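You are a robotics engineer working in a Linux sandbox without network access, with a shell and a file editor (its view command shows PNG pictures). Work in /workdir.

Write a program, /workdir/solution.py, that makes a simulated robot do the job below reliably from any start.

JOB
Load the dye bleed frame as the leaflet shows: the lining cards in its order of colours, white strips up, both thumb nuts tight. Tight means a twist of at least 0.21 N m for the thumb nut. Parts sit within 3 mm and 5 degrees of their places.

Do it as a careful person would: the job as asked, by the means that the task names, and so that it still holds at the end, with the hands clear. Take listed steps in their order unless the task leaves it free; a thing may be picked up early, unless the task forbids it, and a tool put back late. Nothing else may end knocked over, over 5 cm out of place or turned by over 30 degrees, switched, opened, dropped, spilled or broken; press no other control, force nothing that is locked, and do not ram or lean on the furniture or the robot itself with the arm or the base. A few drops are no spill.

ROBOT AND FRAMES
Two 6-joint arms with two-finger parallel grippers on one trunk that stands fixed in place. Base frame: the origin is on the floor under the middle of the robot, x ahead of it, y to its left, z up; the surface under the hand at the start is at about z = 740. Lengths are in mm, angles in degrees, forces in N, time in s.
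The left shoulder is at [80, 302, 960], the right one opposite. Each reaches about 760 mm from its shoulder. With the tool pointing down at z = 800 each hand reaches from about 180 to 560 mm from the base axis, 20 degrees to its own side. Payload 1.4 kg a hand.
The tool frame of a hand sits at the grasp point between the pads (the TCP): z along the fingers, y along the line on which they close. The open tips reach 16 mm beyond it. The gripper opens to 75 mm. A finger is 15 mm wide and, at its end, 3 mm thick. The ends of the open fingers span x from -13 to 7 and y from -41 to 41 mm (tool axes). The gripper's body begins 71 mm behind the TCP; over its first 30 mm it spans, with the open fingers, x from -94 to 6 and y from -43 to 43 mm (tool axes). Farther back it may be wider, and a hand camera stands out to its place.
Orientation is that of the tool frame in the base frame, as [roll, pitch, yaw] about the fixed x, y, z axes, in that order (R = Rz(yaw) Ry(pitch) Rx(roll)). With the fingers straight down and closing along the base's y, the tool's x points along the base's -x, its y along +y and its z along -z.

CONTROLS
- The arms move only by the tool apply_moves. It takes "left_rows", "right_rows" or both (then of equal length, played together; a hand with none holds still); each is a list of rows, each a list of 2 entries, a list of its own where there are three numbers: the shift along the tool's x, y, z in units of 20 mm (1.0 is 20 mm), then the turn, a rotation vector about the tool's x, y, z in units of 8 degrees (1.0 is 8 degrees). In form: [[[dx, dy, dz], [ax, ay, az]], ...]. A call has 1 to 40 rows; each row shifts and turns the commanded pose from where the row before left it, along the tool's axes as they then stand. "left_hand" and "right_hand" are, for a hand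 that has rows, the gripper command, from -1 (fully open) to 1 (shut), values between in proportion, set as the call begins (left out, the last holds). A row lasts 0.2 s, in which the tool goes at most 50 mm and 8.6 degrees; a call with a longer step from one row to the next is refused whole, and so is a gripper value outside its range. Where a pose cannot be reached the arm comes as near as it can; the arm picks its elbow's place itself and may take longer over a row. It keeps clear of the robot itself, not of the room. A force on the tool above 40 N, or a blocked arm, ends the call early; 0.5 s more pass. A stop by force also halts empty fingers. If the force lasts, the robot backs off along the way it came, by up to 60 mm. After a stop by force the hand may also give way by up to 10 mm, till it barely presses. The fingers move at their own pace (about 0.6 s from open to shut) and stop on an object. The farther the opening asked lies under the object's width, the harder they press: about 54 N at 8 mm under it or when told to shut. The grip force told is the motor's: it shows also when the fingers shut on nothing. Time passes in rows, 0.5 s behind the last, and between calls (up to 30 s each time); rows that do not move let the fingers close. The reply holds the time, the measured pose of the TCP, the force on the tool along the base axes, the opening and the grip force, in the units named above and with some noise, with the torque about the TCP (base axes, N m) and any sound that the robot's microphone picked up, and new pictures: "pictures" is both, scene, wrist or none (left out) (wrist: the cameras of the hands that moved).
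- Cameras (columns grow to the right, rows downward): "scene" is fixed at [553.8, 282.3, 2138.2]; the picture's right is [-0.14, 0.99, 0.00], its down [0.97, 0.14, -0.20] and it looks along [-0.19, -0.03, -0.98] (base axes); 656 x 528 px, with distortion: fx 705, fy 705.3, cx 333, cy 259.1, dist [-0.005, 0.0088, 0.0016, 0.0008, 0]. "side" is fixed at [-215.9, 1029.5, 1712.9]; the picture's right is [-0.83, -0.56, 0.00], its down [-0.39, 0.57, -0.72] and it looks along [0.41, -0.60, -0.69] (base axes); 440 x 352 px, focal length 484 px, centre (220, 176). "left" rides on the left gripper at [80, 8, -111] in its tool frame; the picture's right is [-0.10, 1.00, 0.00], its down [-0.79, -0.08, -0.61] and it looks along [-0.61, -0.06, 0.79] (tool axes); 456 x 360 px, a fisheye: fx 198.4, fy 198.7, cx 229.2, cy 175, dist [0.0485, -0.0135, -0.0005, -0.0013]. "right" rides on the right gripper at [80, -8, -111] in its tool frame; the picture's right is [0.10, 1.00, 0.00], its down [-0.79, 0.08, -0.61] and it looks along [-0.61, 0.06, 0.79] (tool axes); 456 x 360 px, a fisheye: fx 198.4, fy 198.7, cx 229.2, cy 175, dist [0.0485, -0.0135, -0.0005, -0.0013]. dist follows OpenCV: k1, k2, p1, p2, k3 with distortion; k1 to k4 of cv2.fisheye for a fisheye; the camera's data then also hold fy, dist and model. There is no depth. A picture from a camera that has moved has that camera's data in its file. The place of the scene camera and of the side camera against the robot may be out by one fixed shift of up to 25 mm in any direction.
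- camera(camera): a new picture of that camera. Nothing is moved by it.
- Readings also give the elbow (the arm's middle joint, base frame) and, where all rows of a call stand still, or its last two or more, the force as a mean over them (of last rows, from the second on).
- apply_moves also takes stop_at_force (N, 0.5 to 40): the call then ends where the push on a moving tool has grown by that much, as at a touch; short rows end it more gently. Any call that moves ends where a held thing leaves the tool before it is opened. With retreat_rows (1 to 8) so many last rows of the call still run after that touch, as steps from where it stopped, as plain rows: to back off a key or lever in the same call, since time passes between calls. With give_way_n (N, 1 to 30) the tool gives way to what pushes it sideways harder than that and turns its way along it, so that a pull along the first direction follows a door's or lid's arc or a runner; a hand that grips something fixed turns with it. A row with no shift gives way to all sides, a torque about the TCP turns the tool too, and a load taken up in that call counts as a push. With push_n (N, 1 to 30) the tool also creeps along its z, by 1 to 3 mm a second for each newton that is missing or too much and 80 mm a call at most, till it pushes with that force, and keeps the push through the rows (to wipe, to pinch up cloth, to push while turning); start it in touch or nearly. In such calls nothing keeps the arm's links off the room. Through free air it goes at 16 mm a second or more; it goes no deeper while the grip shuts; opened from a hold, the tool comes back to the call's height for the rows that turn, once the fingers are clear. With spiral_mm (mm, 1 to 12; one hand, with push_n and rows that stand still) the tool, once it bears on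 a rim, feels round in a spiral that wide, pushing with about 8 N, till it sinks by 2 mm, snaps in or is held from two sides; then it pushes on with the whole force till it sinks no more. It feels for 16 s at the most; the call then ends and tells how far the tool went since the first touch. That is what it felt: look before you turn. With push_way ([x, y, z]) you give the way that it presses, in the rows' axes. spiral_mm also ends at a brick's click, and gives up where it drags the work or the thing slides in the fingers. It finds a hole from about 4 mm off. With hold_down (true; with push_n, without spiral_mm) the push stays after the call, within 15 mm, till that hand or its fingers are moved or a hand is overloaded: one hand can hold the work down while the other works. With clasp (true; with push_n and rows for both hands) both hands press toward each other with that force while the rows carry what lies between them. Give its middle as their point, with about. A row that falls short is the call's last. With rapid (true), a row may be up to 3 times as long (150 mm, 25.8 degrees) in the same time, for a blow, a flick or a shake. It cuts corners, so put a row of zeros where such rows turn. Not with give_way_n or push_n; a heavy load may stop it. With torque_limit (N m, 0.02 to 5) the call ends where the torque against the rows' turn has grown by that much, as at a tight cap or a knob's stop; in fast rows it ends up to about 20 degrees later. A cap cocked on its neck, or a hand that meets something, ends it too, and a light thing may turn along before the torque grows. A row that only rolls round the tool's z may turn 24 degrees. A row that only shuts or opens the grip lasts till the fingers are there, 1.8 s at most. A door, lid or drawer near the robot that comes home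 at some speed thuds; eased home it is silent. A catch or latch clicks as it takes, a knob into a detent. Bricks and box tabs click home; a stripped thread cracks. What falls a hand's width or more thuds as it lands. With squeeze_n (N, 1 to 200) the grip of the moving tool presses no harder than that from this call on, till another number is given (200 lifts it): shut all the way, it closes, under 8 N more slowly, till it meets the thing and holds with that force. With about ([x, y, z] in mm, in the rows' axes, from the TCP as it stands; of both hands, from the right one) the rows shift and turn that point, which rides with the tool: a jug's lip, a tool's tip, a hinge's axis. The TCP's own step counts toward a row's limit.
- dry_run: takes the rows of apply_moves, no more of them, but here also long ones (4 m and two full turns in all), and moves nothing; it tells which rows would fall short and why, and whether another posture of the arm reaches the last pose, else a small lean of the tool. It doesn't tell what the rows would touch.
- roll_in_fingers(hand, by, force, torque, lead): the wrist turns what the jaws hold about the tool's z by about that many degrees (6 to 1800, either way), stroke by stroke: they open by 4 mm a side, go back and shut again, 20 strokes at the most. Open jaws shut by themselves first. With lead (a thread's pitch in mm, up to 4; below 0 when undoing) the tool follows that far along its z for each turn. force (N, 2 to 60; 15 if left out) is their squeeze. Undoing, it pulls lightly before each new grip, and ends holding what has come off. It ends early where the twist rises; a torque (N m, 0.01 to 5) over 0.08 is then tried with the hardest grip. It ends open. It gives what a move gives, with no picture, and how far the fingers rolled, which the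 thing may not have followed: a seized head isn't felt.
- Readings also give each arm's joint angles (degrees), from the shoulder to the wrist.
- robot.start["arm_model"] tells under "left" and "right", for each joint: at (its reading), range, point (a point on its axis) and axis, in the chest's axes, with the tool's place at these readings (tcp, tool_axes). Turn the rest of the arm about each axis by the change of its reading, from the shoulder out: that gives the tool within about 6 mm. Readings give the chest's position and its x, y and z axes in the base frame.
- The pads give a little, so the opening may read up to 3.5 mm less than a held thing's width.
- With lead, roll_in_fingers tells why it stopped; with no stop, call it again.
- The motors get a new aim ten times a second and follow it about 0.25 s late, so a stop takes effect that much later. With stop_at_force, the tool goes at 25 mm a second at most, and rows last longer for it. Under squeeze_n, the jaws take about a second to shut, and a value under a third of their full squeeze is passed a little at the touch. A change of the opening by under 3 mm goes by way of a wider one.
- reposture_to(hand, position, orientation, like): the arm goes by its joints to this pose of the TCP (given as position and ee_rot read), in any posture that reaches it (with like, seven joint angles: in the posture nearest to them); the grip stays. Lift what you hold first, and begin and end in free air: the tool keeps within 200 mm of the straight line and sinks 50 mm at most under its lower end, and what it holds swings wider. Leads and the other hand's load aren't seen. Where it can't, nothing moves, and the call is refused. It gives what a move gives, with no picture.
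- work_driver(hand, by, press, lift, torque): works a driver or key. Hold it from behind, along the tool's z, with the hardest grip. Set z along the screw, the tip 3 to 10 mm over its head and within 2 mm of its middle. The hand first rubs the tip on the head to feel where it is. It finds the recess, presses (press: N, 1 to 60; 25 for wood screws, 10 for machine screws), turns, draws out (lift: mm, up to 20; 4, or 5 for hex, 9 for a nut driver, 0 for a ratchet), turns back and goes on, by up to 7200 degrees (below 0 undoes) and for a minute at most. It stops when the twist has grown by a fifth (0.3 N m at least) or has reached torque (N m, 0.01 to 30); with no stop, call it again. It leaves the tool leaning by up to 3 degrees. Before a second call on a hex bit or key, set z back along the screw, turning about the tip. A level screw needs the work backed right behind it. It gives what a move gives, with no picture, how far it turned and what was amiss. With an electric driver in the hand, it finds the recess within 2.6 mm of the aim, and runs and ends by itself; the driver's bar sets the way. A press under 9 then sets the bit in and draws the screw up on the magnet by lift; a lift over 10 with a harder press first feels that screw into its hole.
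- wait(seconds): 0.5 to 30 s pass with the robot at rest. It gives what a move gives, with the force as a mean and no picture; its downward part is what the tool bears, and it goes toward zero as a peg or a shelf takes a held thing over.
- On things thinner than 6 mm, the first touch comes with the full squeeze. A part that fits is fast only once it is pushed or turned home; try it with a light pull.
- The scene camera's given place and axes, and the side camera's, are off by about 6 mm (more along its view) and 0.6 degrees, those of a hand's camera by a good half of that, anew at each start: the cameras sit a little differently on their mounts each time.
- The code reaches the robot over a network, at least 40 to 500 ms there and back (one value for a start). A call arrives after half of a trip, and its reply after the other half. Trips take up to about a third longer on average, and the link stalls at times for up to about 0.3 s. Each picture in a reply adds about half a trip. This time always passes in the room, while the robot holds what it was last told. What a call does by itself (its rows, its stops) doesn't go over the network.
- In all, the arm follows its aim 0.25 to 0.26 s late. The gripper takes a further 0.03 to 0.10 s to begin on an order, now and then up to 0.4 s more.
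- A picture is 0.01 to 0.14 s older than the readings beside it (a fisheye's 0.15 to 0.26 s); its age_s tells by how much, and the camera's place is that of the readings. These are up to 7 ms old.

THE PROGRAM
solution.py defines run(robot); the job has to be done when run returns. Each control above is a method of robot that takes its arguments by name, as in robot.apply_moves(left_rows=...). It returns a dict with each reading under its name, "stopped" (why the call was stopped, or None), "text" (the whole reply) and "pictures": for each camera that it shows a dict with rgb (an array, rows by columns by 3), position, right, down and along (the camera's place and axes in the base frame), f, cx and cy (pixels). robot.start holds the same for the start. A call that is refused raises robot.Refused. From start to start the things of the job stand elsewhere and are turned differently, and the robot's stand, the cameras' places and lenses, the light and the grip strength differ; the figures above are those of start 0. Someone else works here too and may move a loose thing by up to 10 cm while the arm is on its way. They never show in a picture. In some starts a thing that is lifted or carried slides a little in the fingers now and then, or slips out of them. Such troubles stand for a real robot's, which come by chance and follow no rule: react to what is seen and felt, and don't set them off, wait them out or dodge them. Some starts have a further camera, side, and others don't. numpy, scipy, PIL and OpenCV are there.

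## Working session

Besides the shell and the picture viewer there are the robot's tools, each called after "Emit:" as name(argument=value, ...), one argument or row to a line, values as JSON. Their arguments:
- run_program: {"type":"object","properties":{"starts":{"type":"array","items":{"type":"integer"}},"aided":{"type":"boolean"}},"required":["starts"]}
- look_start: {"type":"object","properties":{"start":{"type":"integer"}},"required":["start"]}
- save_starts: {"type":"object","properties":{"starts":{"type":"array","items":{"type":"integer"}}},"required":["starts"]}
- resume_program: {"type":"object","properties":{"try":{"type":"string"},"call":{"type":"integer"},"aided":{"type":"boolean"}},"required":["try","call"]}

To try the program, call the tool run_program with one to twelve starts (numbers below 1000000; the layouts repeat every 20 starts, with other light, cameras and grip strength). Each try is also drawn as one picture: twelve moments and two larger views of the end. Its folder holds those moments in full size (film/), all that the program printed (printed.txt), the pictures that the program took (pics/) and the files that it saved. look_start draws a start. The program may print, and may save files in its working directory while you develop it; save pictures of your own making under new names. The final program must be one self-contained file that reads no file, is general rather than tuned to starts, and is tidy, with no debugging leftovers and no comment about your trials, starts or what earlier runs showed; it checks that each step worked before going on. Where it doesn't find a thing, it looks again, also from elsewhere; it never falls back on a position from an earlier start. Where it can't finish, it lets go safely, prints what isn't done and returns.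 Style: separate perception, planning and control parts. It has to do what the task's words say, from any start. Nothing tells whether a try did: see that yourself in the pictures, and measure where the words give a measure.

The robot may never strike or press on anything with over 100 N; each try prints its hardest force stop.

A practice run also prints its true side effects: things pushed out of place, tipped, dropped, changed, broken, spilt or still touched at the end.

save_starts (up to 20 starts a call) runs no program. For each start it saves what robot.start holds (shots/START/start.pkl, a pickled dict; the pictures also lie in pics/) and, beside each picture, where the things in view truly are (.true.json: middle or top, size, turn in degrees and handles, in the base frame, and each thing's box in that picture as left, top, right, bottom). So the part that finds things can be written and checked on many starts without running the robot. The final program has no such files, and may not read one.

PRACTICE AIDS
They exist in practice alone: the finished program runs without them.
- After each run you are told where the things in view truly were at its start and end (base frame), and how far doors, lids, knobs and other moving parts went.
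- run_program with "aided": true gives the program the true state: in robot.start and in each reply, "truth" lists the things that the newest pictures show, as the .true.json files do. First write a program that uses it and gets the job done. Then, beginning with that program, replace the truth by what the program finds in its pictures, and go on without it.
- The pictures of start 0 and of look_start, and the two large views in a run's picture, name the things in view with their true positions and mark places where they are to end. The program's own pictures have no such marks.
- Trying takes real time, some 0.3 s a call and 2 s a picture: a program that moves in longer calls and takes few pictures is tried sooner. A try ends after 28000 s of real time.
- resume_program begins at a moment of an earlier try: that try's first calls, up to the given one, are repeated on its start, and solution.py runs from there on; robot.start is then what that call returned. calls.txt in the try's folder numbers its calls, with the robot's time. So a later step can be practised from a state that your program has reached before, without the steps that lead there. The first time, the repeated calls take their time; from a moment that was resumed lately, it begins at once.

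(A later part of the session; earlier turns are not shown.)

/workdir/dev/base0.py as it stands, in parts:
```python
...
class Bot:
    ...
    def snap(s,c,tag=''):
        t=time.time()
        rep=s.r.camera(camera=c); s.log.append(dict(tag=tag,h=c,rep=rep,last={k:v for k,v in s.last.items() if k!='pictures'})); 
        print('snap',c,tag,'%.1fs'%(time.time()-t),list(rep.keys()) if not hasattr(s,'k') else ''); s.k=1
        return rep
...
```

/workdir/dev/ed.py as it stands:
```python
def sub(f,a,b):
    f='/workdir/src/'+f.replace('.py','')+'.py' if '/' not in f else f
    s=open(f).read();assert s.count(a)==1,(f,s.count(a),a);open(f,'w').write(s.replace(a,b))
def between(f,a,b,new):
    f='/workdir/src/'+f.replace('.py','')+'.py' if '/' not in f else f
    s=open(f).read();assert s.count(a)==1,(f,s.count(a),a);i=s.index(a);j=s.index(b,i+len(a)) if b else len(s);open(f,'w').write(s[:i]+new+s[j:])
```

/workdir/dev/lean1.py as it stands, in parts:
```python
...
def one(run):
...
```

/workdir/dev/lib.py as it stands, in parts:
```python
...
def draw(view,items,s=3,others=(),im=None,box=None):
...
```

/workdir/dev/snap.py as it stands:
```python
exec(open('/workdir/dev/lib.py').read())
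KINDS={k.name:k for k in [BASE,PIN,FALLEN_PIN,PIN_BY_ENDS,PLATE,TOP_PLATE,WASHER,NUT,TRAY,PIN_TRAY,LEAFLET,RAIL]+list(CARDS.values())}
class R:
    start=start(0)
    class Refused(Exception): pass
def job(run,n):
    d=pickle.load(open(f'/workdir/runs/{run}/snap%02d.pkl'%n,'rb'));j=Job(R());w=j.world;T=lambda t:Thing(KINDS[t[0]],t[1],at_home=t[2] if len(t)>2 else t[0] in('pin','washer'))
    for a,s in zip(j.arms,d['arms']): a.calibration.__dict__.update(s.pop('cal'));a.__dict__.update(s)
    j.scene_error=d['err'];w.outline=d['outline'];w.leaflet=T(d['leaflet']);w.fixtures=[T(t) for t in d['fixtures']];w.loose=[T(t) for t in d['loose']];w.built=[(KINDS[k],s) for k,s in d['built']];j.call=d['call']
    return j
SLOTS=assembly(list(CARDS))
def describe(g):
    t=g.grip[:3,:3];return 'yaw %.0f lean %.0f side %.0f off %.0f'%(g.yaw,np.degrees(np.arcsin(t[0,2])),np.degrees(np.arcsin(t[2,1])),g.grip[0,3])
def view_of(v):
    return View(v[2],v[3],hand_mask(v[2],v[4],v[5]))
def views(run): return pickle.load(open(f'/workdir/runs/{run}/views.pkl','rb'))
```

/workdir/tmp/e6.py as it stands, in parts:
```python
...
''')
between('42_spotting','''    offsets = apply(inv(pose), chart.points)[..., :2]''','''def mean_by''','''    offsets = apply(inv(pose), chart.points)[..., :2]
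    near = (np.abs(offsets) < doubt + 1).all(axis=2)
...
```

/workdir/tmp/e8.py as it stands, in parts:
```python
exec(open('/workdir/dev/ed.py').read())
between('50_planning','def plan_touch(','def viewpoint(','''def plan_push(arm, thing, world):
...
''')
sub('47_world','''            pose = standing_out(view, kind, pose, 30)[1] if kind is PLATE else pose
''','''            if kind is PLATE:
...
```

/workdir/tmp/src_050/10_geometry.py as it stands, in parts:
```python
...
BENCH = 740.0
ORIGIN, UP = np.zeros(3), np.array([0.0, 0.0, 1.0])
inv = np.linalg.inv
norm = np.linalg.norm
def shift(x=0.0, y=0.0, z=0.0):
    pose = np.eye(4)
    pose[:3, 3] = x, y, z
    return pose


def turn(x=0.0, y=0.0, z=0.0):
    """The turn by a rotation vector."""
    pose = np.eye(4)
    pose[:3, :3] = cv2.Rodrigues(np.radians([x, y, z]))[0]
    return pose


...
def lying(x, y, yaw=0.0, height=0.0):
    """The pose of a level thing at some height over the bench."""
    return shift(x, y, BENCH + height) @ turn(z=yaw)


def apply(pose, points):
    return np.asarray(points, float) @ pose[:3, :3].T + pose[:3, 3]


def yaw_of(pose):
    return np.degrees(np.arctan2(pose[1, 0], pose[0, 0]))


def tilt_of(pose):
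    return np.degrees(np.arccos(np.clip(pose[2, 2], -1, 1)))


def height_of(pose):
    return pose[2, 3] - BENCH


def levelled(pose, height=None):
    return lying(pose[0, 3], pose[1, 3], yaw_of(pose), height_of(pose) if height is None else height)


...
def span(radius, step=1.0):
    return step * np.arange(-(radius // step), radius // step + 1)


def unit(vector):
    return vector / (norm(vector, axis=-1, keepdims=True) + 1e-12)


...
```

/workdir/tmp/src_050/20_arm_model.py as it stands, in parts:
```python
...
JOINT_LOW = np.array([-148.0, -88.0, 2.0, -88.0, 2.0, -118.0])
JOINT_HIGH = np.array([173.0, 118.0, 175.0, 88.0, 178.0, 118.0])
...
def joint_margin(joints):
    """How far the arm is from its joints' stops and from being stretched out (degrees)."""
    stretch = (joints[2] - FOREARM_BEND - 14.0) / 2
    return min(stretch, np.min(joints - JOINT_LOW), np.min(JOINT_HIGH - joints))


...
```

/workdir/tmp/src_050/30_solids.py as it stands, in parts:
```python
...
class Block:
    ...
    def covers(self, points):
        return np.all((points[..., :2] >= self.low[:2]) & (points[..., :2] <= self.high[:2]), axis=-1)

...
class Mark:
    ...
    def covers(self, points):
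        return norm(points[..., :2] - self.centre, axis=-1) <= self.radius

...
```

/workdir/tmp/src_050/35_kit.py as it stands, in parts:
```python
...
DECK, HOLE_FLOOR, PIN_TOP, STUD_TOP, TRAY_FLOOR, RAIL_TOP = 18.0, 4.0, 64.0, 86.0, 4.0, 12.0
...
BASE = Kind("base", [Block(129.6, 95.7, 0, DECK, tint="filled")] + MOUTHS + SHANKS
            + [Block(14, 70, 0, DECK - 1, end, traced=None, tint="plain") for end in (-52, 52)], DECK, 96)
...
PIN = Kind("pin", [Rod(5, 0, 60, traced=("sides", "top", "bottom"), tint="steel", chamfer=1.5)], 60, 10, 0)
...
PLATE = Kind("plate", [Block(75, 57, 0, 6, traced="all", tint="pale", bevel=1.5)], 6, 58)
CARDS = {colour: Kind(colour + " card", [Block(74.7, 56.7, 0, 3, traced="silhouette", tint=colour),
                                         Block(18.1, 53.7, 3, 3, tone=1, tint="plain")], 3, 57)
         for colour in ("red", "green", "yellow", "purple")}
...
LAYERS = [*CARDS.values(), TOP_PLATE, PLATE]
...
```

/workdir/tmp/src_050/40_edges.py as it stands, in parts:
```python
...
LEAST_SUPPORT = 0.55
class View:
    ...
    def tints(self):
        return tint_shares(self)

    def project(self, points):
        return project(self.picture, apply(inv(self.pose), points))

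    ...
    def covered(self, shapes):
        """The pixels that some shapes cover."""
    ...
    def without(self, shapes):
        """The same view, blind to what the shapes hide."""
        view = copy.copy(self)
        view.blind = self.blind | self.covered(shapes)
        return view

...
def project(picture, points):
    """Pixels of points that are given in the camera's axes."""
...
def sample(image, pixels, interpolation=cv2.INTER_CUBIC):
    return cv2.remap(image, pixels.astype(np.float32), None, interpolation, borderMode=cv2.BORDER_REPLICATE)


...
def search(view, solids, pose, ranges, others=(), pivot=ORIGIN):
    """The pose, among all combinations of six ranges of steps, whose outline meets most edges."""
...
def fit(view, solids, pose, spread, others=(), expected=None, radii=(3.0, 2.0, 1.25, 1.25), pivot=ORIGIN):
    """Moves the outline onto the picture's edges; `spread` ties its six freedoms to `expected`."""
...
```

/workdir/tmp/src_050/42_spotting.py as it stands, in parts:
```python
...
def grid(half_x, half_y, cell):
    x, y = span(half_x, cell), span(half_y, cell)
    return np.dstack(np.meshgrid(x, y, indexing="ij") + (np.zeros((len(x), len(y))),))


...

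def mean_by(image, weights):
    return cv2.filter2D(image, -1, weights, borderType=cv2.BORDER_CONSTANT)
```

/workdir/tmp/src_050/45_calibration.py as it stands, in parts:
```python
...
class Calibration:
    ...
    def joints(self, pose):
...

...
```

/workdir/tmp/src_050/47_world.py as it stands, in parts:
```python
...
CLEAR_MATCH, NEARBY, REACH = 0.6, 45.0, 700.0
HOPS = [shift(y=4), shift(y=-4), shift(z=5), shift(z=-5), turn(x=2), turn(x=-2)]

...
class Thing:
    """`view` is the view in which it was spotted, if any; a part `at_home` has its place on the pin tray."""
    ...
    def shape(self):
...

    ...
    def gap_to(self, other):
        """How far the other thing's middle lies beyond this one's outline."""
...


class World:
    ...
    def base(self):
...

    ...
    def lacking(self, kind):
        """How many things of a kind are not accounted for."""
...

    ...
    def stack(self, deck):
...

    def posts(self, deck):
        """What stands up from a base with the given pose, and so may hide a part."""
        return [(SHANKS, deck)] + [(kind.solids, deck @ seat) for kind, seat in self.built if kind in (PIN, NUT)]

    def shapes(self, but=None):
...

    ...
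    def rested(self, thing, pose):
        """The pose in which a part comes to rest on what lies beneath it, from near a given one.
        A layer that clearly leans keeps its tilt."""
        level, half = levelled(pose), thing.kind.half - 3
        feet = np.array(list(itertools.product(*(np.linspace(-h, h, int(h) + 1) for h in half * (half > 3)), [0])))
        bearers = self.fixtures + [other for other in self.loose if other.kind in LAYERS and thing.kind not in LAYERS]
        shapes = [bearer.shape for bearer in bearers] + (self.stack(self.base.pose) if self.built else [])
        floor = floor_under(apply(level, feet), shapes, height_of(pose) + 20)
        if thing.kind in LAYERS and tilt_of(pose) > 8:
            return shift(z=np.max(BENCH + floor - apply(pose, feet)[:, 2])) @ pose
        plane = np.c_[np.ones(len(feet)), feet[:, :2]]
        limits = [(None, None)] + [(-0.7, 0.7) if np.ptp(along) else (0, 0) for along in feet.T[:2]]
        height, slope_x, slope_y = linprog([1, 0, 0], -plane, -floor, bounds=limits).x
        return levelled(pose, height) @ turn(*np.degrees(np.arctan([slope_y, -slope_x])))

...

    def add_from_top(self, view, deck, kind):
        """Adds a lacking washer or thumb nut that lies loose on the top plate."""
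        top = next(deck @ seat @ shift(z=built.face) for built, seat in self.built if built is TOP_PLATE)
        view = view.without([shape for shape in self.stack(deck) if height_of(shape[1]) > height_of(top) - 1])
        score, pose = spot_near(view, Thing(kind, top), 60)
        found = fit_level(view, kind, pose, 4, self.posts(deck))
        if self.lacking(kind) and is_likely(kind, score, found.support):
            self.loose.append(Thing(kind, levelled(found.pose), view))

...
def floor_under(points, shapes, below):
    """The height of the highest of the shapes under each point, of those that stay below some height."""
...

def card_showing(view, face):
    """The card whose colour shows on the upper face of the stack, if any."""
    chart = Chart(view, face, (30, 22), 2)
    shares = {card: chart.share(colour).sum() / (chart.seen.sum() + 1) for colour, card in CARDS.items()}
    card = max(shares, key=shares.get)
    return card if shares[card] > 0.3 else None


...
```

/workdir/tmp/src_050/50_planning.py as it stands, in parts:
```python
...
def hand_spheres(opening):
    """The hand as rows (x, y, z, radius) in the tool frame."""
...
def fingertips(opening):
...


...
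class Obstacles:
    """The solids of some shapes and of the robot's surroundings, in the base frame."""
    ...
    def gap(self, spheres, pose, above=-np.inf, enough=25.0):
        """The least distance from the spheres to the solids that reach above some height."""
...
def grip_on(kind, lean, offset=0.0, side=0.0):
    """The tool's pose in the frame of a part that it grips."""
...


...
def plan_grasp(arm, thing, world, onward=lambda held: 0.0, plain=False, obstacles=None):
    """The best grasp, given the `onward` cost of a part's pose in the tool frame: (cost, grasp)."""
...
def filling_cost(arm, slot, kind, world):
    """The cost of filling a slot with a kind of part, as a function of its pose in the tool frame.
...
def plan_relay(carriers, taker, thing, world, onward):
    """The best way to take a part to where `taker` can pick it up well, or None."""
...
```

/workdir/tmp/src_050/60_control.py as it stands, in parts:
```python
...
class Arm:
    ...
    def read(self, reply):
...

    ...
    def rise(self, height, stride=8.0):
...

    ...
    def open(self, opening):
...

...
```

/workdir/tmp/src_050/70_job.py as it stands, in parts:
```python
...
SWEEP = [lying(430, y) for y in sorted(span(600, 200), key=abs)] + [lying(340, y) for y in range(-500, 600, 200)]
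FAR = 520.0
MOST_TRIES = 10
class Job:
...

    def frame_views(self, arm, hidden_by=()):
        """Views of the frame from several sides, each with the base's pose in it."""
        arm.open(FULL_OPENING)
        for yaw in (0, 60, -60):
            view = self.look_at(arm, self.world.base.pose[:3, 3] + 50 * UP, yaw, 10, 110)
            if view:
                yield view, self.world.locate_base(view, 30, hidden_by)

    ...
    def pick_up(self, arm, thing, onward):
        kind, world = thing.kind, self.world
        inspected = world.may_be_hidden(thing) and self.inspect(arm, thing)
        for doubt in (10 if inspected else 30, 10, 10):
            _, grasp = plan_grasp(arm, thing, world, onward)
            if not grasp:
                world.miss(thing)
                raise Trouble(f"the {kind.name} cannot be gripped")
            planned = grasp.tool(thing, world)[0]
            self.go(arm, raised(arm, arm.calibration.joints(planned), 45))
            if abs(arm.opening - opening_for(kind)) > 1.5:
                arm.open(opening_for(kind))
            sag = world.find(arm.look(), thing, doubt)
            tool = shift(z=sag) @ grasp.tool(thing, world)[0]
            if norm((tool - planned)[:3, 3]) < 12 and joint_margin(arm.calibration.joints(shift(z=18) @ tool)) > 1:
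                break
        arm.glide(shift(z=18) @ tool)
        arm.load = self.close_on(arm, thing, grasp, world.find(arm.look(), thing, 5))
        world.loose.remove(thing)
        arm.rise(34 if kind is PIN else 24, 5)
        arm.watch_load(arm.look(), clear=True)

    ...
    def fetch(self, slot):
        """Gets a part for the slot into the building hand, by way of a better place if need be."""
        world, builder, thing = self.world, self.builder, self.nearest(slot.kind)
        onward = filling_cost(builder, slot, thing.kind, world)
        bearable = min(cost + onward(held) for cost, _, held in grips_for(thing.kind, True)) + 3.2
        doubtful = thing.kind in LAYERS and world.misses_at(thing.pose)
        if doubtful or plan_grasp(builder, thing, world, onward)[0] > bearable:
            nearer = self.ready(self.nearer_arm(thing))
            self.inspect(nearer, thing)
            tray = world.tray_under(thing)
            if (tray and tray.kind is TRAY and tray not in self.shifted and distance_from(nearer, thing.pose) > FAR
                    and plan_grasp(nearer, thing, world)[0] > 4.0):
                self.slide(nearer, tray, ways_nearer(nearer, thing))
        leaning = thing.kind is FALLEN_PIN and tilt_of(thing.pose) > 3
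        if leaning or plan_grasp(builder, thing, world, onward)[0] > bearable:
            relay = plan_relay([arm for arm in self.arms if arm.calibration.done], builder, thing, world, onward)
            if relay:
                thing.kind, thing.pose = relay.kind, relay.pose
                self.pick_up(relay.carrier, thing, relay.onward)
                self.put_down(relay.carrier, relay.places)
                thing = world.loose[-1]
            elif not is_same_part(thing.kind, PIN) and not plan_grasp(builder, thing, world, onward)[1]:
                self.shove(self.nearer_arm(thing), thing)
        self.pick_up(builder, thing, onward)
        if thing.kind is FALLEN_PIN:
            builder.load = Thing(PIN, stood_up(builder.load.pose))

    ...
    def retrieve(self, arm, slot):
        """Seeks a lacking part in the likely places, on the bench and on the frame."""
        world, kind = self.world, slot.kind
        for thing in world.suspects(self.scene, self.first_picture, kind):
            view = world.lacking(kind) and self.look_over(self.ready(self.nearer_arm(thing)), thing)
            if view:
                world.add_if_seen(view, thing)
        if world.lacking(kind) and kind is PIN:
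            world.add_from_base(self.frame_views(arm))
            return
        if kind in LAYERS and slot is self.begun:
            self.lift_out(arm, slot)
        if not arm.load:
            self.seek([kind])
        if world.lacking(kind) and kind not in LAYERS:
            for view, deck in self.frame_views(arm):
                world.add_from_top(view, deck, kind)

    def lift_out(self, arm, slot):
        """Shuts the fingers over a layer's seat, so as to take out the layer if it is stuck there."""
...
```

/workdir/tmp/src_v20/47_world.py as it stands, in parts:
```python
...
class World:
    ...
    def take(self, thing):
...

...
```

```bash
cd /workdir && python3 - <<'EOF'
exec(open('dev/ed.py').read())
sub('42_spotting','''def mean_by(image, weights):''','''def spot_askew(sightings, kind):
    """The pose on the base, in any attitude, in which a layer covers the most evidence of its colour.
    A sighting is a view, the base's pose in it, and a picture of that evidence, from -1 to 1."""
    points = grid(*kind.half - 3, 8).reshape(-1, 3)
    points = points[[not any(solid.covers(point) for solid in kind.solids[1:] if solid.tint) for point in points]]
    chance = np.random.default_rng(0)
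    steps = chance.uniform([-130, -115, 0, -75, -75, 0], [130, 115, 90, 75, 75, 180], (20000, 6))
    for spread in 12 * 0.8 ** np.arange(14):
        turns = (Rotation.from_rotvec(steps[:, 3:] * [1, 1, 0], degrees=True)
                 * Rotation.from_rotvec(steps[:, 3:] * [0, 0, 1], degrees=True)).as_matrix()
        placed = points @ turns.transpose(0, 2, 1) + steps[:, None, :3]
        scores = (placed[..., 2].min(axis=1) / 20).clip(None, 0)
        for view, deck, evidence in sightings:
            facing_eye = np.abs((unit(apply(inv(deck), view.pose[:3, 3]) - steps[:, :3]) * turns[..., 2]).sum(axis=1))
            scores += facing_eye * sample(evidence, view.project(apply(deck, placed)), cv2.INTER_LINEAR).mean(axis=1)
        best = np.argsort(-scores)[:int(10 * spread) + 10]
        pose = shift(*steps[best[0], :3])
        pose[:3, :3] = turns[best[0]]
        steps = np.vstack([steps[best], chance.normal(chance.choice(steps[best], 3000), spread)])
    return pose @ shift(z=-kind.face / 2)


def mean_by(image, weights):''')
sub('47_world','''    def add_from_top(self, view, deck, kind):''','''    def add_askew(self, sightings, kind):
        """Adds a layer that leans on the frame or lies across it, from several views with the base's pose in each."""
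        weighed, fits = [], []
        for view, deck in sightings:
            frame = view.covered([(BASE.solids, deck)] + self.stack(deck))
            others = [(solids, deck @ inv(self.base.pose) @ pose) for solids, pose in
                      [thing.shape for thing in [self.leaflet] + self.loose]]
            known = view.without(others).blind | (frame & (kind is PLATE))
            evidence = np.where(view.tints[kind.solids[0].tint], 1.0, np.where(frame, -0.3, -1.0)) * ~known
            weighed.append((view, deck, evidence.astype(np.float32)))
        pose = spot_askew(weighed, kind)
        for view, deck, _ in weighed:
            steps = [span(4, 2), span(4, 2), span(3, 3), span(6, 6), span(6, 6), span(4, 4)]
            others = [(BASE.solids, deck)] + self.stack(deck)
            start = search(view, kind.solids, deck @ pose, steps, others)
            found = fit(view, kind.solids, start, [4, 4, 3, 5, 5, 4], others)
            fits.append((found.evidence, found.support, inv(deck) @ found.pose))
        self.debug = pose, fits
        _, support, pose = max(fits, key=lambda one: one[0])
        if support > LEAST_SUPPORT:
            self.loose.append(Thing(kind, self.base.pose @ pose))

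    def add_from_top(self, view, deck, kind):''')
EOF
cat > dev/ask.py <<'EOF'
exec(open('/workdir/dev/snap.py').read())
run=sys.argv[1];n=int(sys.argv[2]);kind=KINDS[sys.argv[3]]
V,F=views(run);ims=[]
for first in map(int,sys.argv[4:]):
    j=job(run,n);w=j.world;w.loose=[t for t in w.loose if t.kind is not kind or kind is PLATE]
    S=[(view_of(V[vi]),res) for m,tag,vi,name,pose,res,others in F if name=='base' and m>=first][:3]
    w.base.pose=levelled(S[-1][1],0.0);k=len(w.loose)
    t=time.time();w.add_askew(S,kind);pose,fits=w.debug
    d=lambda p:(p[:3,3].round(1),'yaw %.0f tilt %.0f side %.0f'%(yaw_of(p),tilt_of(p),np.degrees(np.arcsin(p[2,1]))))
    print('%.1fs'%(time.time()-t),d(pose),len(w.loose)-k)
    for e,s,p in fits: print('   ev %.0f sup %.2f'%(e,s),d(p))
    best=inv(w.base.pose)@w.loose[-1].pose if len(w.loose)>k else pose
    for v,deck in S:
        im=draw(v,[(kind.solids,deck@best)],2);c=v.project(apply(deck,[0,0,30]))*2;ims.append(cv2.getRectSubPix(im,(420,320),(float(c[0]),float(c[1]))))
cv2.imwrite('/workdir/tmp/a.png',np.vstack([np.hstack(ims[i:i+3]) for i in range(0,len(ims),3)]))
EOF
python3 dev/ask.py 050_start9001 11 "purple card" 313 334 355
```

```text
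0.9s (array([-48.7,   2.9,  22.5]), 'yaw 98 tilt 61 side -61') 0
   ev 3 sup 0.50 (array([-53.4,   3.3,  23.8]), 'yaw 102 tilt 66 side -66')
   ev 6 sup 0.50 (array([-49.9,   1. ,  26.8]), 'yaw 95 tilt 62 side -62')
   ev 0 sup 0.00 (array([-48.7,   2.9,  22.5]), 'yaw 98 tilt 61 side -61')
0.9s (array([-48.8,   3.8,  21.1]), 'yaw 99 tilt 60 side -60') 0
   ev 1 sup 0.39 (array([-54.3,   3.9,  20.2]), 'yaw 104 tilt 66 side -66')
   ev 7 sup 0.52 (array([-50.3,   1.4,  30.3]), 'yaw 96 tilt 64 side -63')
   ev 0 sup 0.00 (array([-48.8,   3.8,  21.1]), 'yaw 99 tilt 60 side -60')
0.9s (array([-48.5,   3. ,  20.6]), 'yaw 99 tilt 60 side -60') 0
   ev 1 sup 0.39 (array([-53.5,   3.4,  19.5]), 'yaw 106 tilt 66 side -66')
   ev 14 sup 0.54 (array([-55.2,   2.7,  17.6]), 'yaw 97 tilt 52 side -51')
   ev 0 sup 0.00 (array([-48.5,   3. ,  20.6]), 'yaw 99 tilt 60 side -60')
```

View /workdir/tmp/a.png

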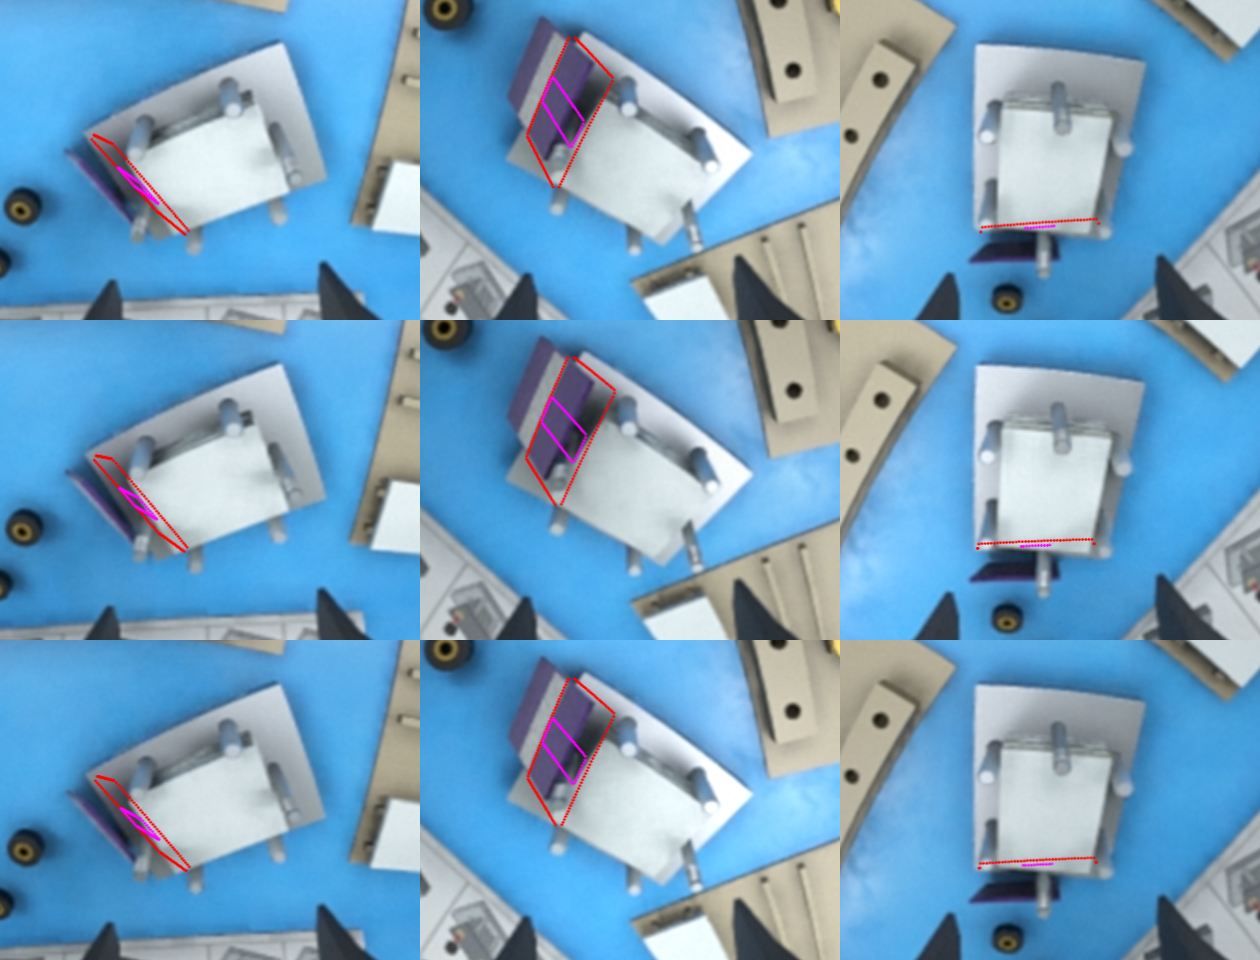

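```bash
cd /workdir && cat > dev/ask2.py <<'EOF'
exec(open('/workdir/dev/snap.py').read())
V,F=views('050_start9001');kind=CARDS['purple'];ims=[]
S=[(view_of(V[vi]),res) for m,tag,vi,name,pose,res,others in F if name=='base' and m>=313][:4]
cols={'bench':(255,180,80),'tan':(120,170,200),'pale':(255,255,255),'dark':(0,0,0),'yellow':(0,255,255),'red':(0,0,255),'green':(0,200,0),'purple':(200,0,160)}
for v,deck in S:
    im=sum(v.tints[t][...,None]*np.array(c) for t,c in cols.items()).astype(np.uint8)
    c=v.project(apply(deck,[-40,0,30]));f=lambda i:cv2.resize(cv2.getRectSubPix(i,(106,106),(float(c[0]),float(c[1]))),None,fx=3,fy=3,interpolation=cv2.INTER_NEAREST)
    ims.append(np.vstack([f(v.rgb[:,:,::-1].copy()),f(im)]))
cv2.imwrite('/workdir/tmp/a.png',np.hstack(ims))
EOF
python3 dev/ask2.py
```

```text
(no output)
```

View /workdir/tmp/a.png

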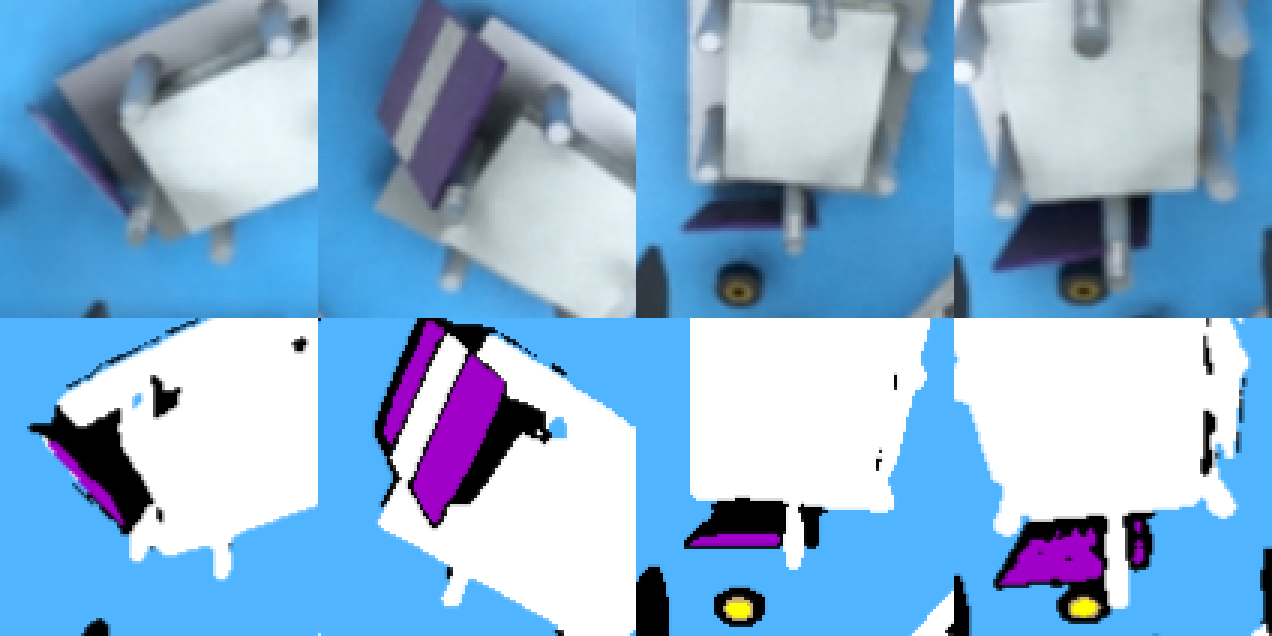

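```bash
cd /workdir && python3 - <<'EOF'
exec(open('dev/ed.py').read())
s=open('src/42_spotting.py').read()
i=s.index('def spot_askew');k=s.index('def mean_by')
open('src/42_spotting.py','w').write(s[:i]+s[k:])
s=open('src/47_world.py').read()
i=s.index('    def add_askew');k=s.index('    def add_from_top')
s=s[:i]+'''    def add_askew(self, sightings, kind):
        """Adds a layer that leans on the frame or lies across it, from views with the base's pose in each."""
        frame = [(BASE.solids, lying(0, 0))] + self.stack(lying(0, 0))
        weighed, fits = [], []
        for view, deck in sightings:
            on_frame = view.covered([(BASE.solids, deck)] + self.stack(deck))
            known = view.without([thing.shape for thing in [self.leaflet] + self.loose]).blind
            known = known | (on_frame & (kind is PLATE))
            matches = np.dstack([view.tints[solid.tint] for solid in kind.solids if solid.tint])
            matches[..., 1:] *= ~on_frame[..., None]
            against = np.where(view.tints["dark"], 0.0, np.where(on_frame, -0.3, -1.0))
            evidence = np.where(matches | matches[..., :1], 1.0, against[..., None]) * ~known[..., None]
            weighed.append((view, deck, evidence.astype(np.float32)))
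        pose = spot_askew(weighed, kind, frame)
        for view, deck, _ in weighed:
            steps = [span(4, 2), span(4, 2), span(3, 3), span(6, 6), span(6, 6), span(4, 4)]
            others = [(BASE.solids, deck)] + self.stack(deck)
            start = search(view, kind.solids, deck @ pose, steps, others)
            found = fit(view, kind.solids, start, [4, 4, 3, 5, 5, 4], others)
            fits.append((found.evidence, found.support, inv(deck) @ found.pose))
        self.debug = pose, fits
        _, support, pose = max(fits, key=lambda one: one[0])
        if support > LEAST_SUPPORT:
            self.loose.append(Thing(kind, self.base.pose @ pose))

'''.replace('matches | matches[..., :1]','matches + matches[..., :1]')+s[k:]
s=s.replace('''def card_showing(view, face):''','''def spot_askew(sightings, kind, frame):
    """The pose on the base in which a layer covers the most evidence of its tints, without sinking into the frame.
    A sighting is a view, the base's pose in it, and a picture of the evidence for each tint, from -1 to 1."""
    points = grid(*kind.half - 3, 11).reshape(-1, 3) + kind.face / 2 * UP
    painted = np.array([solid.covers(points) for solid in kind.solids if solid.tint]).sum(axis=0) - 1
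    floor = floor_under(grid(*ASKEW_RANGE[:2] + 50, 2).reshape(-1, 3), frame, np.inf)
    chance = np.random.default_rng(0)
    steps = chance.uniform(-ASKEW_RANGE, ASKEW_RANGE, (30000, 6)) + [0, 0, ASKEW_RANGE[2], 0, 0, 0]
    for spread in 12 * 0.8 ** np.arange(14):
        turns = (Rotation.from_rotvec(steps[:, 3:] * [1, 1, 0], degrees=True)
                 * Rotation.from_rotvec(steps[:, 3:] * [0, 0, 1], degrees=True)).as_matrix()
        placed = points @ turns.transpose(0, 2, 1) + steps[:, None, :3]
        cells = np.round((placed[..., :2] + ASKEW_RANGE[:2] + 50) / 2).astype(int)
        under = floor.take(cells @ [ASKEW_RANGE[1] + 51, 1], mode="clip")
        scores = -2 * (placed[..., 2] < under - 2).mean(axis=1)
        for view, deck, evidence in sightings:
            frontal = np.abs((unit(apply(inv(deck), view.pose[:3, 3]) - steps[:, :3]) * turns[..., 2]).sum(axis=1))
            met = sample(evidence, view.project(apply(deck, placed)), cv2.INTER_LINEAR).reshape(*placed.shape[:2], -1)
            scores += frontal * met[:, np.arange(len(points)), painted].mean(axis=1)
        best = np.argsort(-scores)[:int(4 * spread ** 2) + 10]
        pose = shift(*steps[best[0], :3])
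        pose[:3, :3] = turns[best[0]]
        steps = np.vstack([steps[best], chance.normal(chance.choice(steps[best], 6000), spread)])
    return pose


def card_showing(view, face):''')
s=s.replace('''HOPS = [''','''ASKEW_RANGE = np.array([120, 100, 45, 80, 80, 90])
HOPS = [''')
open('src/47_world.py','w').write(s)
EOF
grep -n "def sample" -A3 src/40_edges.py; python3 dev/ask.py 050_start9001 11 "purple card" 313 334 355
```

```text
116:def sample(image, pixels, interpolation=cv2.INTER_CUBIC):
117-    return cv2.remap(image, pixels.astype(np.float32), None, interpolation, borderMode=cv2.BORDER_REPLICATE)
118-
119-
1.5s (array([-66.8,  17.8,  32.5]), 'yaw 7 tilt 59 side -1') 1
   ev 20 sup 0.87 (array([-69. ,  12.3,  29.8]), 'yaw 13 tilt 65 side -2')
   ev 76 sup 0.90 (array([-67.8,  15.1,  31.7]), 'yaw 8 tilt 61 side -0')
   ev 12 sup 0.92 (array([-69.7,  21.4,  29.7]), 'yaw 8 tilt 66 side -0')
1.4s (array([-66.6,  16.2,  26. ]), 'yaw 10 tilt 58 side -2') 1
   ev 19 sup 0.87 (array([-72. ,  13.2,  24.7]), 'yaw 21 tilt 64 side -6')
   ev 76 sup 0.90 (array([-67.7,  15. ,  31.9]), 'yaw 8 tilt 61 side -0')
   ev 12 sup 0.86 (array([-67.5,  13.8,  32. ]), 'yaw 11 tilt 65 side -2')
1.5s (array([-66.5,  14.8,  25.7]), 'yaw 7 tilt 57 side -1') 1
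   ev 20 sup 0.80 (array([-73.1,   9.1,  25.5]), 'yaw 15 tilt 62 side -4')
   ev 75 sup 0.89 (array([-67.7,  15. ,  31.4]), 'yaw 7 tilt 61 side -0')
   ev 12 sup 0.88 (array([-68. ,  16.5,  32.2]), 'yaw -0 tilt 65 side 2')
```

View /workdir/tmp/a.png

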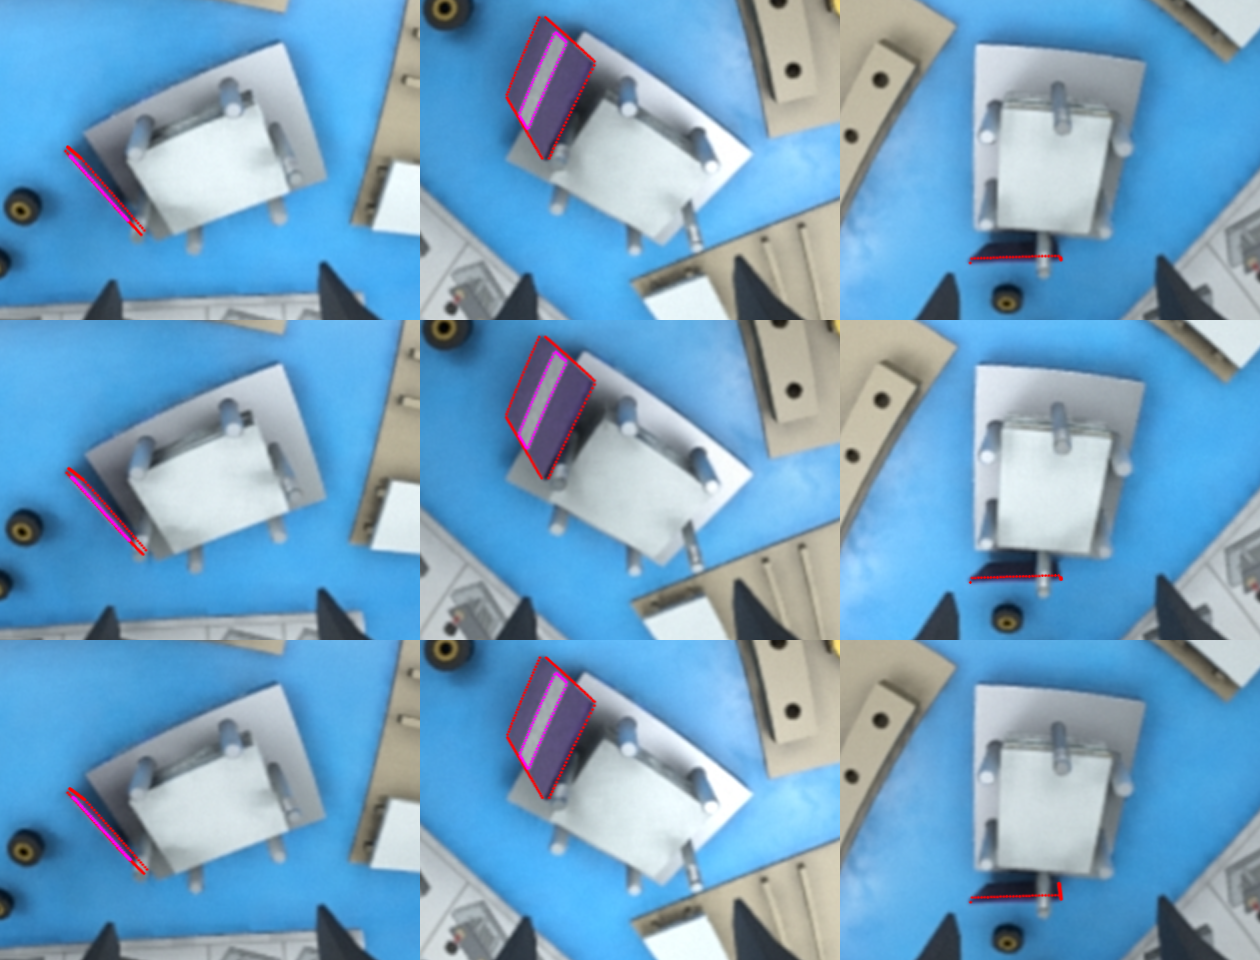

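```bash
cd /workdir && python3 - <<'EOF'
exec(open('dev/ed.py').read())
s=open('src/47_world.py').read()
i=s.index('    def add_askew');k=s.index('    def add_from_top')
s=s[:i]+'''    def add_askew(self, sightings, kind):
        """Adds a layer that leans on the frame or lies across it, from views with the base's pose in each."""
        weighed = [(view, deck, self.evidence_for(view, deck, kind)) for view, deck in sightings]
        score, pose = spot_askew(weighed, kind, self.frame(lying(0, 0)))
        steps, fits = [span(4, 2), span(4, 2), span(3, 3), span(6, 6), span(6, 6), span(4, 4)], []
        for view, deck, _ in weighed:
            start = search(view, kind.solids, deck @ pose, steps, self.frame(deck))
            fits.append((fit(view, kind.solids, start, [4, 4, 3, 5, 5, 4], self.frame(deck)), deck))
        if fits:
            found, deck = max(fits, key=lambda pair: pair[0].evidence)
            pose = inv(deck) @ found.pose
            self.debug = score, pose, found
            if score > 0.15 and found.support > LEAST_SUPPORT and norm(pose[:2, 3]) > 6:
                self.loose.append(Thing(kind, self.base.pose @ pose))

    def evidence_for(self, view, deck, kind):
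        """For each tint of a layer, how much each pixel speaks for it (1) or against it (-1).
        Shadows tell nothing, nor do known things that look the same."""
        on_frame = view.covered(self.frame(deck))
        known = view.without([thing.shape for thing in [self.leaflet] + self.loose]).blind | on_frame & (kind is PLATE)
        body, *marks = (view.tints[solid.tint] for solid in kind.solids if solid.tint)
        against = np.where(view.tints["dark"], 0.0, np.where(on_frame, -0.3, -1.0))
        matches = [body] + [body + mark * ~on_frame for mark in marks]
        return np.dstack([np.where(match, 1.0, against) * ~known for match in matches]).astype(np.float32)

'''+s[k:]
open('src/47_world.py','w').write(s)
sub('47_world','''    def posts(self, deck):''','''    def frame(self, deck):
        return [(BASE.solids, deck)] + self.stack(deck)

    def posts(self, deck):''')
sub('47_world','''    """The pose on the base in which a layer covers the most evidence of its tints, without sinking into the frame.
    A sighting is a view, the base's pose in it, and a picture of the evidence for each tint, from -1 to 1."""''',
'''    """Where on the base a layer covers the most evidence of its tints without sinking into the frame: (score, pose).
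    A sighting is a view, the base's pose in it, and the evidence. The best of many poses are varied ever less."""''')
sub('47_world','''        pose = shift(*steps[best[0], :3])
        pose[:3, :3] = turns[best[0]]
        steps = np.vstack([steps[best], chance.normal(chance.choice(steps[best], 6000), spread)])
    return pose
''','''        steps = np.vstack([steps[best], chance.normal(chance.choice(steps[best], 6000), spread)])
    return scores.max(), shift(*steps[0, :3]) @ turn(*steps[0, 3:5]) @ turn(z=steps[0, 5])
''')
sub('47_world','''        floor = floor_under(apply(level, feet), shapes, height_of(pose) + 20)
        if thing.kind in LAYERS and tilt_of(pose) > 8:
            return shift(z=np.max(BENCH + floor - apply(pose, feet)[:, 2])) @ pose
''','''        leans = thing.kind in LAYERS and tilt_of(pose) > 8
        floor = floor_under(apply(pose if leans else level, feet), shapes, height_of(pose) + 20)
        if leans:
            return shift(z=np.max(BENCH + floor - apply(pose, feet)[:, 2])) @ pose
''')
sub('70_job','''        if kind in LAYERS and slot is self.begun:
            self.lift_out(arm, slot)
''','''        if kind in LAYERS and world.lacking(kind):
            world.add_askew(self.frame_views(arm, yaws=(0, 55, 110, -55, -110)), kind)
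        if kind in LAYERS and world.lacking(kind) and slot is self.begun:
            self.lift_out(arm, slot)
''')
sub('70_job','''    def frame_views(self, arm, hidden_by=()):''','''    def frame_views(self, arm, hidden_by=(), yaws=(0, 60, -60)):''')
sub('70_job','''        for yaw in (0, 60, -60):
            view''','''        for yaw in yaws:
            view''')
sub('70_job','''        if doubtful or plan_grasp(builder, thing, world, onward)[0] > bearable:
''','''        if tilt_of(thing.pose) < STEEP and (doubtful or plan_grasp(builder, thing, world, onward)[0] > bearable):
''')
sub('70_job','FAR = 520.0','FAR, STEEP = 520.0, 35.0')
sub('70_job','''        arm.rise(34 if kind is PIN else 24, 5)
''','''        by_frame = kind in LAYERS and world.base.gap_to(thing) < 20
        arm.rise(max(34 if kind is PIN else 24, by_frame * (STUD_TOP + 10 - height_of(thing.pose))), 5)
''')
s=open('dev/ask.py').read()
s=s.replace("pose,fits=w.debug","score,pose,found=w.debug").replace("print('%.1fs'%(time.time()-t),d(pose),len(w.loose)-k)","print('%.1fs'%(time.time()-t),'score %.2f sup %.2f ev %.0f'%(score,found.support,found.evidence),d(pose),len(w.loose)-k)").replace("    for e,s,p in fits: print('   ev %.0f sup %.2f'%(e,s),d(p))\n","""    if len(w.loose)>k:
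        th=w.loose[-1];b=j.builder;on=filling_cost(b,SLOTS[n],kind,w);t=time.time()
        print('rested',(w.rested(th,th.pose)-th.pose)[:3,3])
        for o in (on,lambda h:0):
            c,g=plan_grasp(b,th,w,o);print('grasp',c,g and describe(g),time.time()-t)
        r=plan_relay([a for a in j.arms if a.calibration.done],b,th,w,on);print('relay',r and (r.carrier.side,r.cost),time.time()-t)
""")
open('dev/ask.py','w').write(s)
EOF
python3 dev/ask.py 050_start9001 11 "purple card" 313; grep -n "NOT FILLED" -B3 runs/050_start9001/out.txt | grep "level base" | head -4 | cut -c1-150; grep "NOT FILLED" -B3 runs/049_start9006/out.txt | grep "level base" | cut -c1-150;  grep "NOT FILLED" -B3 runs/049_start9007/out.txt | grep "level base" | cut -c1-150; grep -h "FILL \|TROUBLE" runs/049_start9006/out.txt runs/049_start9007/out.txt | grep -A1 "held thing" | cut -c1-80
```

```text
1.6s score 0.39 sup 0.90 ev 76 (array([-67.8,  15.1,  31.7]), 'yaw 8 tilt 61 side -0') 1
rested [ 0.    0.   -1.54]
grasp inf None 0.38846468925476074
grasp inf None 0.5151405334472656
relay None 1.6776399612426758
46- 115.8 #50     level base [-0.13 -0.8   0.24 -0.44  0.15 -0.01] sup 0.97 ev 140 z 0.2 v023
228- 484.7 #316     level base [-1.98  0.06 -1.26 -0.01 -0.23  0.06] sup 0.89 ev 154 z -1.3 v096
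231- 488.9 #318     level base [ 1.67 -1.55 -1.37  0.11 -0.06  0.3 ] sup 0.99 ev 188 z -1.4 v098
234- 495.4 #320     level base [-2.55  0.9  -0.93  0.01  0.19 -0.51] sup 0.99 ev 178 z -0.9 v100
 315.4 #190     level base [-0.34 -0.27 -0.12 -0.11  0.52  0.16] sup 0.88 ev 70 z -0.1 v080
 329.9 #197     level base [-2.41  1.86 -1.29  0.26  0.25 -0.24] sup 0.96 ev 134 z -1.3 v086
 918.4 #551     level base [-3.56 -1.04 -0.56  0.09  0.   -0.84] sup 0.92 ev 113 z -0.6 v259
 922.5 #553     level base [ 1.5  -1.25 -1.15 -0.04 -0.01  0.39] sup 0.97 ev 117 z -1.1 v261
 928.7 #555     level base [-3.13  2.26 -0.92  0.41  0.29 -0.23] sup 0.91 ev 109 z -0.9 v263
 267.1 #177     level base [-0.66 -0.85  0.52 -0.23  0.01  0.  ] sup 0.97 ev 116 z 0.5 v061
 669.7 #432     level base [-0.16 -3.4  -0.96 -0.25 -0.06 -0.16] sup 0.82 ev 102 z -1.0 v187
 673.8 #434     level base [ 1.83  1.76 -0.29  0.14  0.1   0.35] sup 0.91 ev 136 z -0.3 v189
 679.8 #436     level base [-3.28 -1.22 -0.45 -0.03  0.2  -0.53] sup 0.91 ev 119 z -0.4 v191
 898.2 #543 !!! TROUBLE the left arm was stopped: stopped in row 13 (left hand):
 907.4 #548 === FILL 11 purple card
--
 649.9 #424 !!! TROUBLE the left arm was stopped: stopped in row 8 (left hand): 
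 657.0 #429 === FILL 8 plate
```

```bash
cd /workdir && for k in "purple card" "plate" "top plate"; do python3 dev/ask.py 049_start9006 11 "$k" 259 | head -1; python3 dev/ask.py 049_start9007 8 "$k" 187 | head -1; done; python3 dev/ask.py 050_start9001 2 plate 96 | head -1;  python3 dev/ask.py 050_start9001 7 "top plate" 313 | head -1
cat > dev/ask3.py <<'EOF'
exec(open('/workdir/dev/snap.py').read())
j=job('050_start9001',11);w=j.world;kind=CARDS['purple'];w.loose=[t for t in w.loose if t.kind is not kind]
th=Thing(kind,w.base.pose@shift(-67.8,15.1,31.7)@turn(z=8)@turn(y=-61));print(th.pose,yaw_of(w.base.pose))
ob=Obstacles(w.shapes())
for arm in j.arms:
  for yaw in (0,180):
    for lean in (-50,-40,-30,-10,20,30,40,50,60):
        tool=th.pose@turn(z=yaw)@grip_on(kind,lean)
        print(arm.side,yaw,lean,'down %.0f'%(180-tilt_of(tool)),'margin %.0f'%joint_margin(arm.calibration.joints(tool)),'gap %.1f'%ob.gap(hand_spheres(72),tool,apply(tool, fingertips(57))[:, 2].min() + 0.6),arm.calibration.joints(tool).round())
print(JOINT_LOW,JOINT_HIGH)
EOF
python3 dev/ask3.py
```

```text
1.5s score 0.00 sup 0.60 ev 12 (array([-123.2,  -81.6,   56.8]), 'yaw -44 tilt 48 side 48') 0
1.5s score 0.00 sup 0.58 ev 10 (array([ 70.6, -95.1,  60.1]), 'yaw -18 tilt 60 side 58') 0
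1.6s score 0.34 sup 0.97 ev 17 (array([-166.3,   67.1,   90.3]), 'yaw -143 tilt 122 side 18') 1
1.7s score 0.19 sup 0.71 ev 39 (array([-118.7, -106.6,   81.8]), 'yaw 72 tilt 51 side 25') 1
2.2s score 0.05 sup 0.52 ev 7 (array([-98.9,  -4. ,  93.6]), 'yaw -55 tilt 34 side -34') 0
2.1s score 0.03 sup 0.43 ev 2 (array([-43.8, -89.4,  53. ]), 'yaw 42 tilt 96 side -57') 0
1.8s score 0.33 sup 0.79 ev 63 (array([126.6, -87.1,  21.7]), 'yaw -26 tilt 3 side 2') 1
2.2s score 0.02 sup 0.41 ev 2 (array([-127.6, -102.5,   77.9]), 'yaw -30 tilt 78 side -30') 0
[[ -0.24  -0.87   0.43 563.53]
 [  0.42  -0.49  -0.76 252.72]
 [  0.87   0.     0.48 771.7 ]
 [  0.     0.     0.     1.  ]] 111.38102828558476
left 0 -50 down 11 margin -6 gap 9.0 [  5.  65.  47.  71. 100. 124.]
left 0 -40 down 21 margin -11 gap 13.3 [  7.  82.  14.  94. 107. 129.]
left 0 -30 down 31 margin -16 gap 14.8 [ 10.  83.  14. 101. 114. 134.]
left 0 -10 down 51 margin -29 gap 20.2 [ 14.  88.  14. 116. 125. 147.]
left 0 20 down 81 margin -56 gap 21.7 [ 18.  98.  14. 144. 132. 172.]
left 0 30 down 91 margin -119 gap 5.7 [  19.  101.   14. -207.  132. -179.]
left 0 40 down 101 margin -109 gap -18.3 [  19.  105.   14. -197.  131. -171.]
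left 0 50 down 111 margin -101 gap -22.7 [  19.  109.   14. -189.  129. -163.]
left 0 60 down 121 margin -92 gap 2.7 [  19.  113.   14. -180.  125. -156.]
left 180 -50 down 111 margin -107 gap 21.8 [  17.  116.   14. -195.  130.   18.]
left 180 -40 down 101 margin -116 gap 19.5 [  18.  112.   14. -204.  132.   10.]
left 180 -30 down 91 margin -126 gap -21.1 [  19.  108.   14. -214.  132.    1.]
left 180 -10 down 71 margin -40 gap 5.5 [ 19. 101.  14. 128. 129. -16.]
left 180 20 down 41 margin -16 gap 21.2 [ 17.  91.  14. 104. 117. -36.]
left 180 30 down 31 margin -10 gap 21.9 [ 16.  88.  14.  98. 112. -40.]
left 180 40 down 21 margin -7 gap 22.1 [ 14.  86.  14.  92. 106. -45.]
left 180 50 down 11 margin -7 gap 22.0 [ 12.  84.  14.  87.  99. -48.]
left 180 60 down 1 margin -7 gap 20.2 [ 10.  82.  14.  82.  91. -51.]
right 0 -50 down 11 margin -7 gap 9.0 [ 47.  85.  14.  81.  79. -76.]
right 0 -40 down 21 margin -7 gap 13.3 [ 45.  85.  14.  79.  70. -78.]
right 0 -30 down 31 margin -7 gap 14.8 [ 43.  85.  14.  76.  60. -79.]
right 0 -10 down 51 margin -7 gap 20.2 [ 39.  87.  14.  71.  40. -80.]
right 0 20 down 81 margin -7 gap 21.7 [ 34.  94.  14.  49.  10. -67.]
right 0 30 down 91 margin -7 gap 5.7 [ 33. 104.  14. -40.   4.  11.]
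right 0 40 down 101 margin -15 gap -18.3 [  33.  109.   14. -103.   11.   69.]
right 0 50 down 111 margin -25 gap -22.7 [  33.  111.   14. -113.   21.   76.]
right 0 60 down 121 margin -30 gap 2.7 [  34.  114.   14. -118.   31.   78.]
right 180 -50 down 111 margin -25 gap 21.8 [  36.  117.   14. -113.   22. -110.]
right 180 -40 down 101 margin -15 gap 19.5 [  34.  115.   14. -103.   12. -117.]
right 180 -30 down 91 margin -52 gap -21.1 [  33.  111.   14.  -46.    4. -170.]
right 180 -10 down 71 margin -7 gap 5.5 [33. 98. 14. 61. 19. 96.]
right 180 20 down 41 margin -7 gap 21.2 [35. 91. 14. 73. 49. 94.]
right 180 30 down 31 margin -7 gap 21.9 [37. 89. 14. 76. 59. 95.]
right 180 40 down 21 margin -7 gap 22.1 [39. 87. 14. 79. 69. 96.]
right 180 50 down 11 margin -7 gap 22.0 [41. 86. 14. 81. 79. 97.]
right 180 60 down 1 margin -7 gap 20.2 [43. 85. 14. 84. 89. 99.]
[-148.  -88.    2.  -88.    2. -118.] [173. 118. 175.  88. 178. 118.]
```

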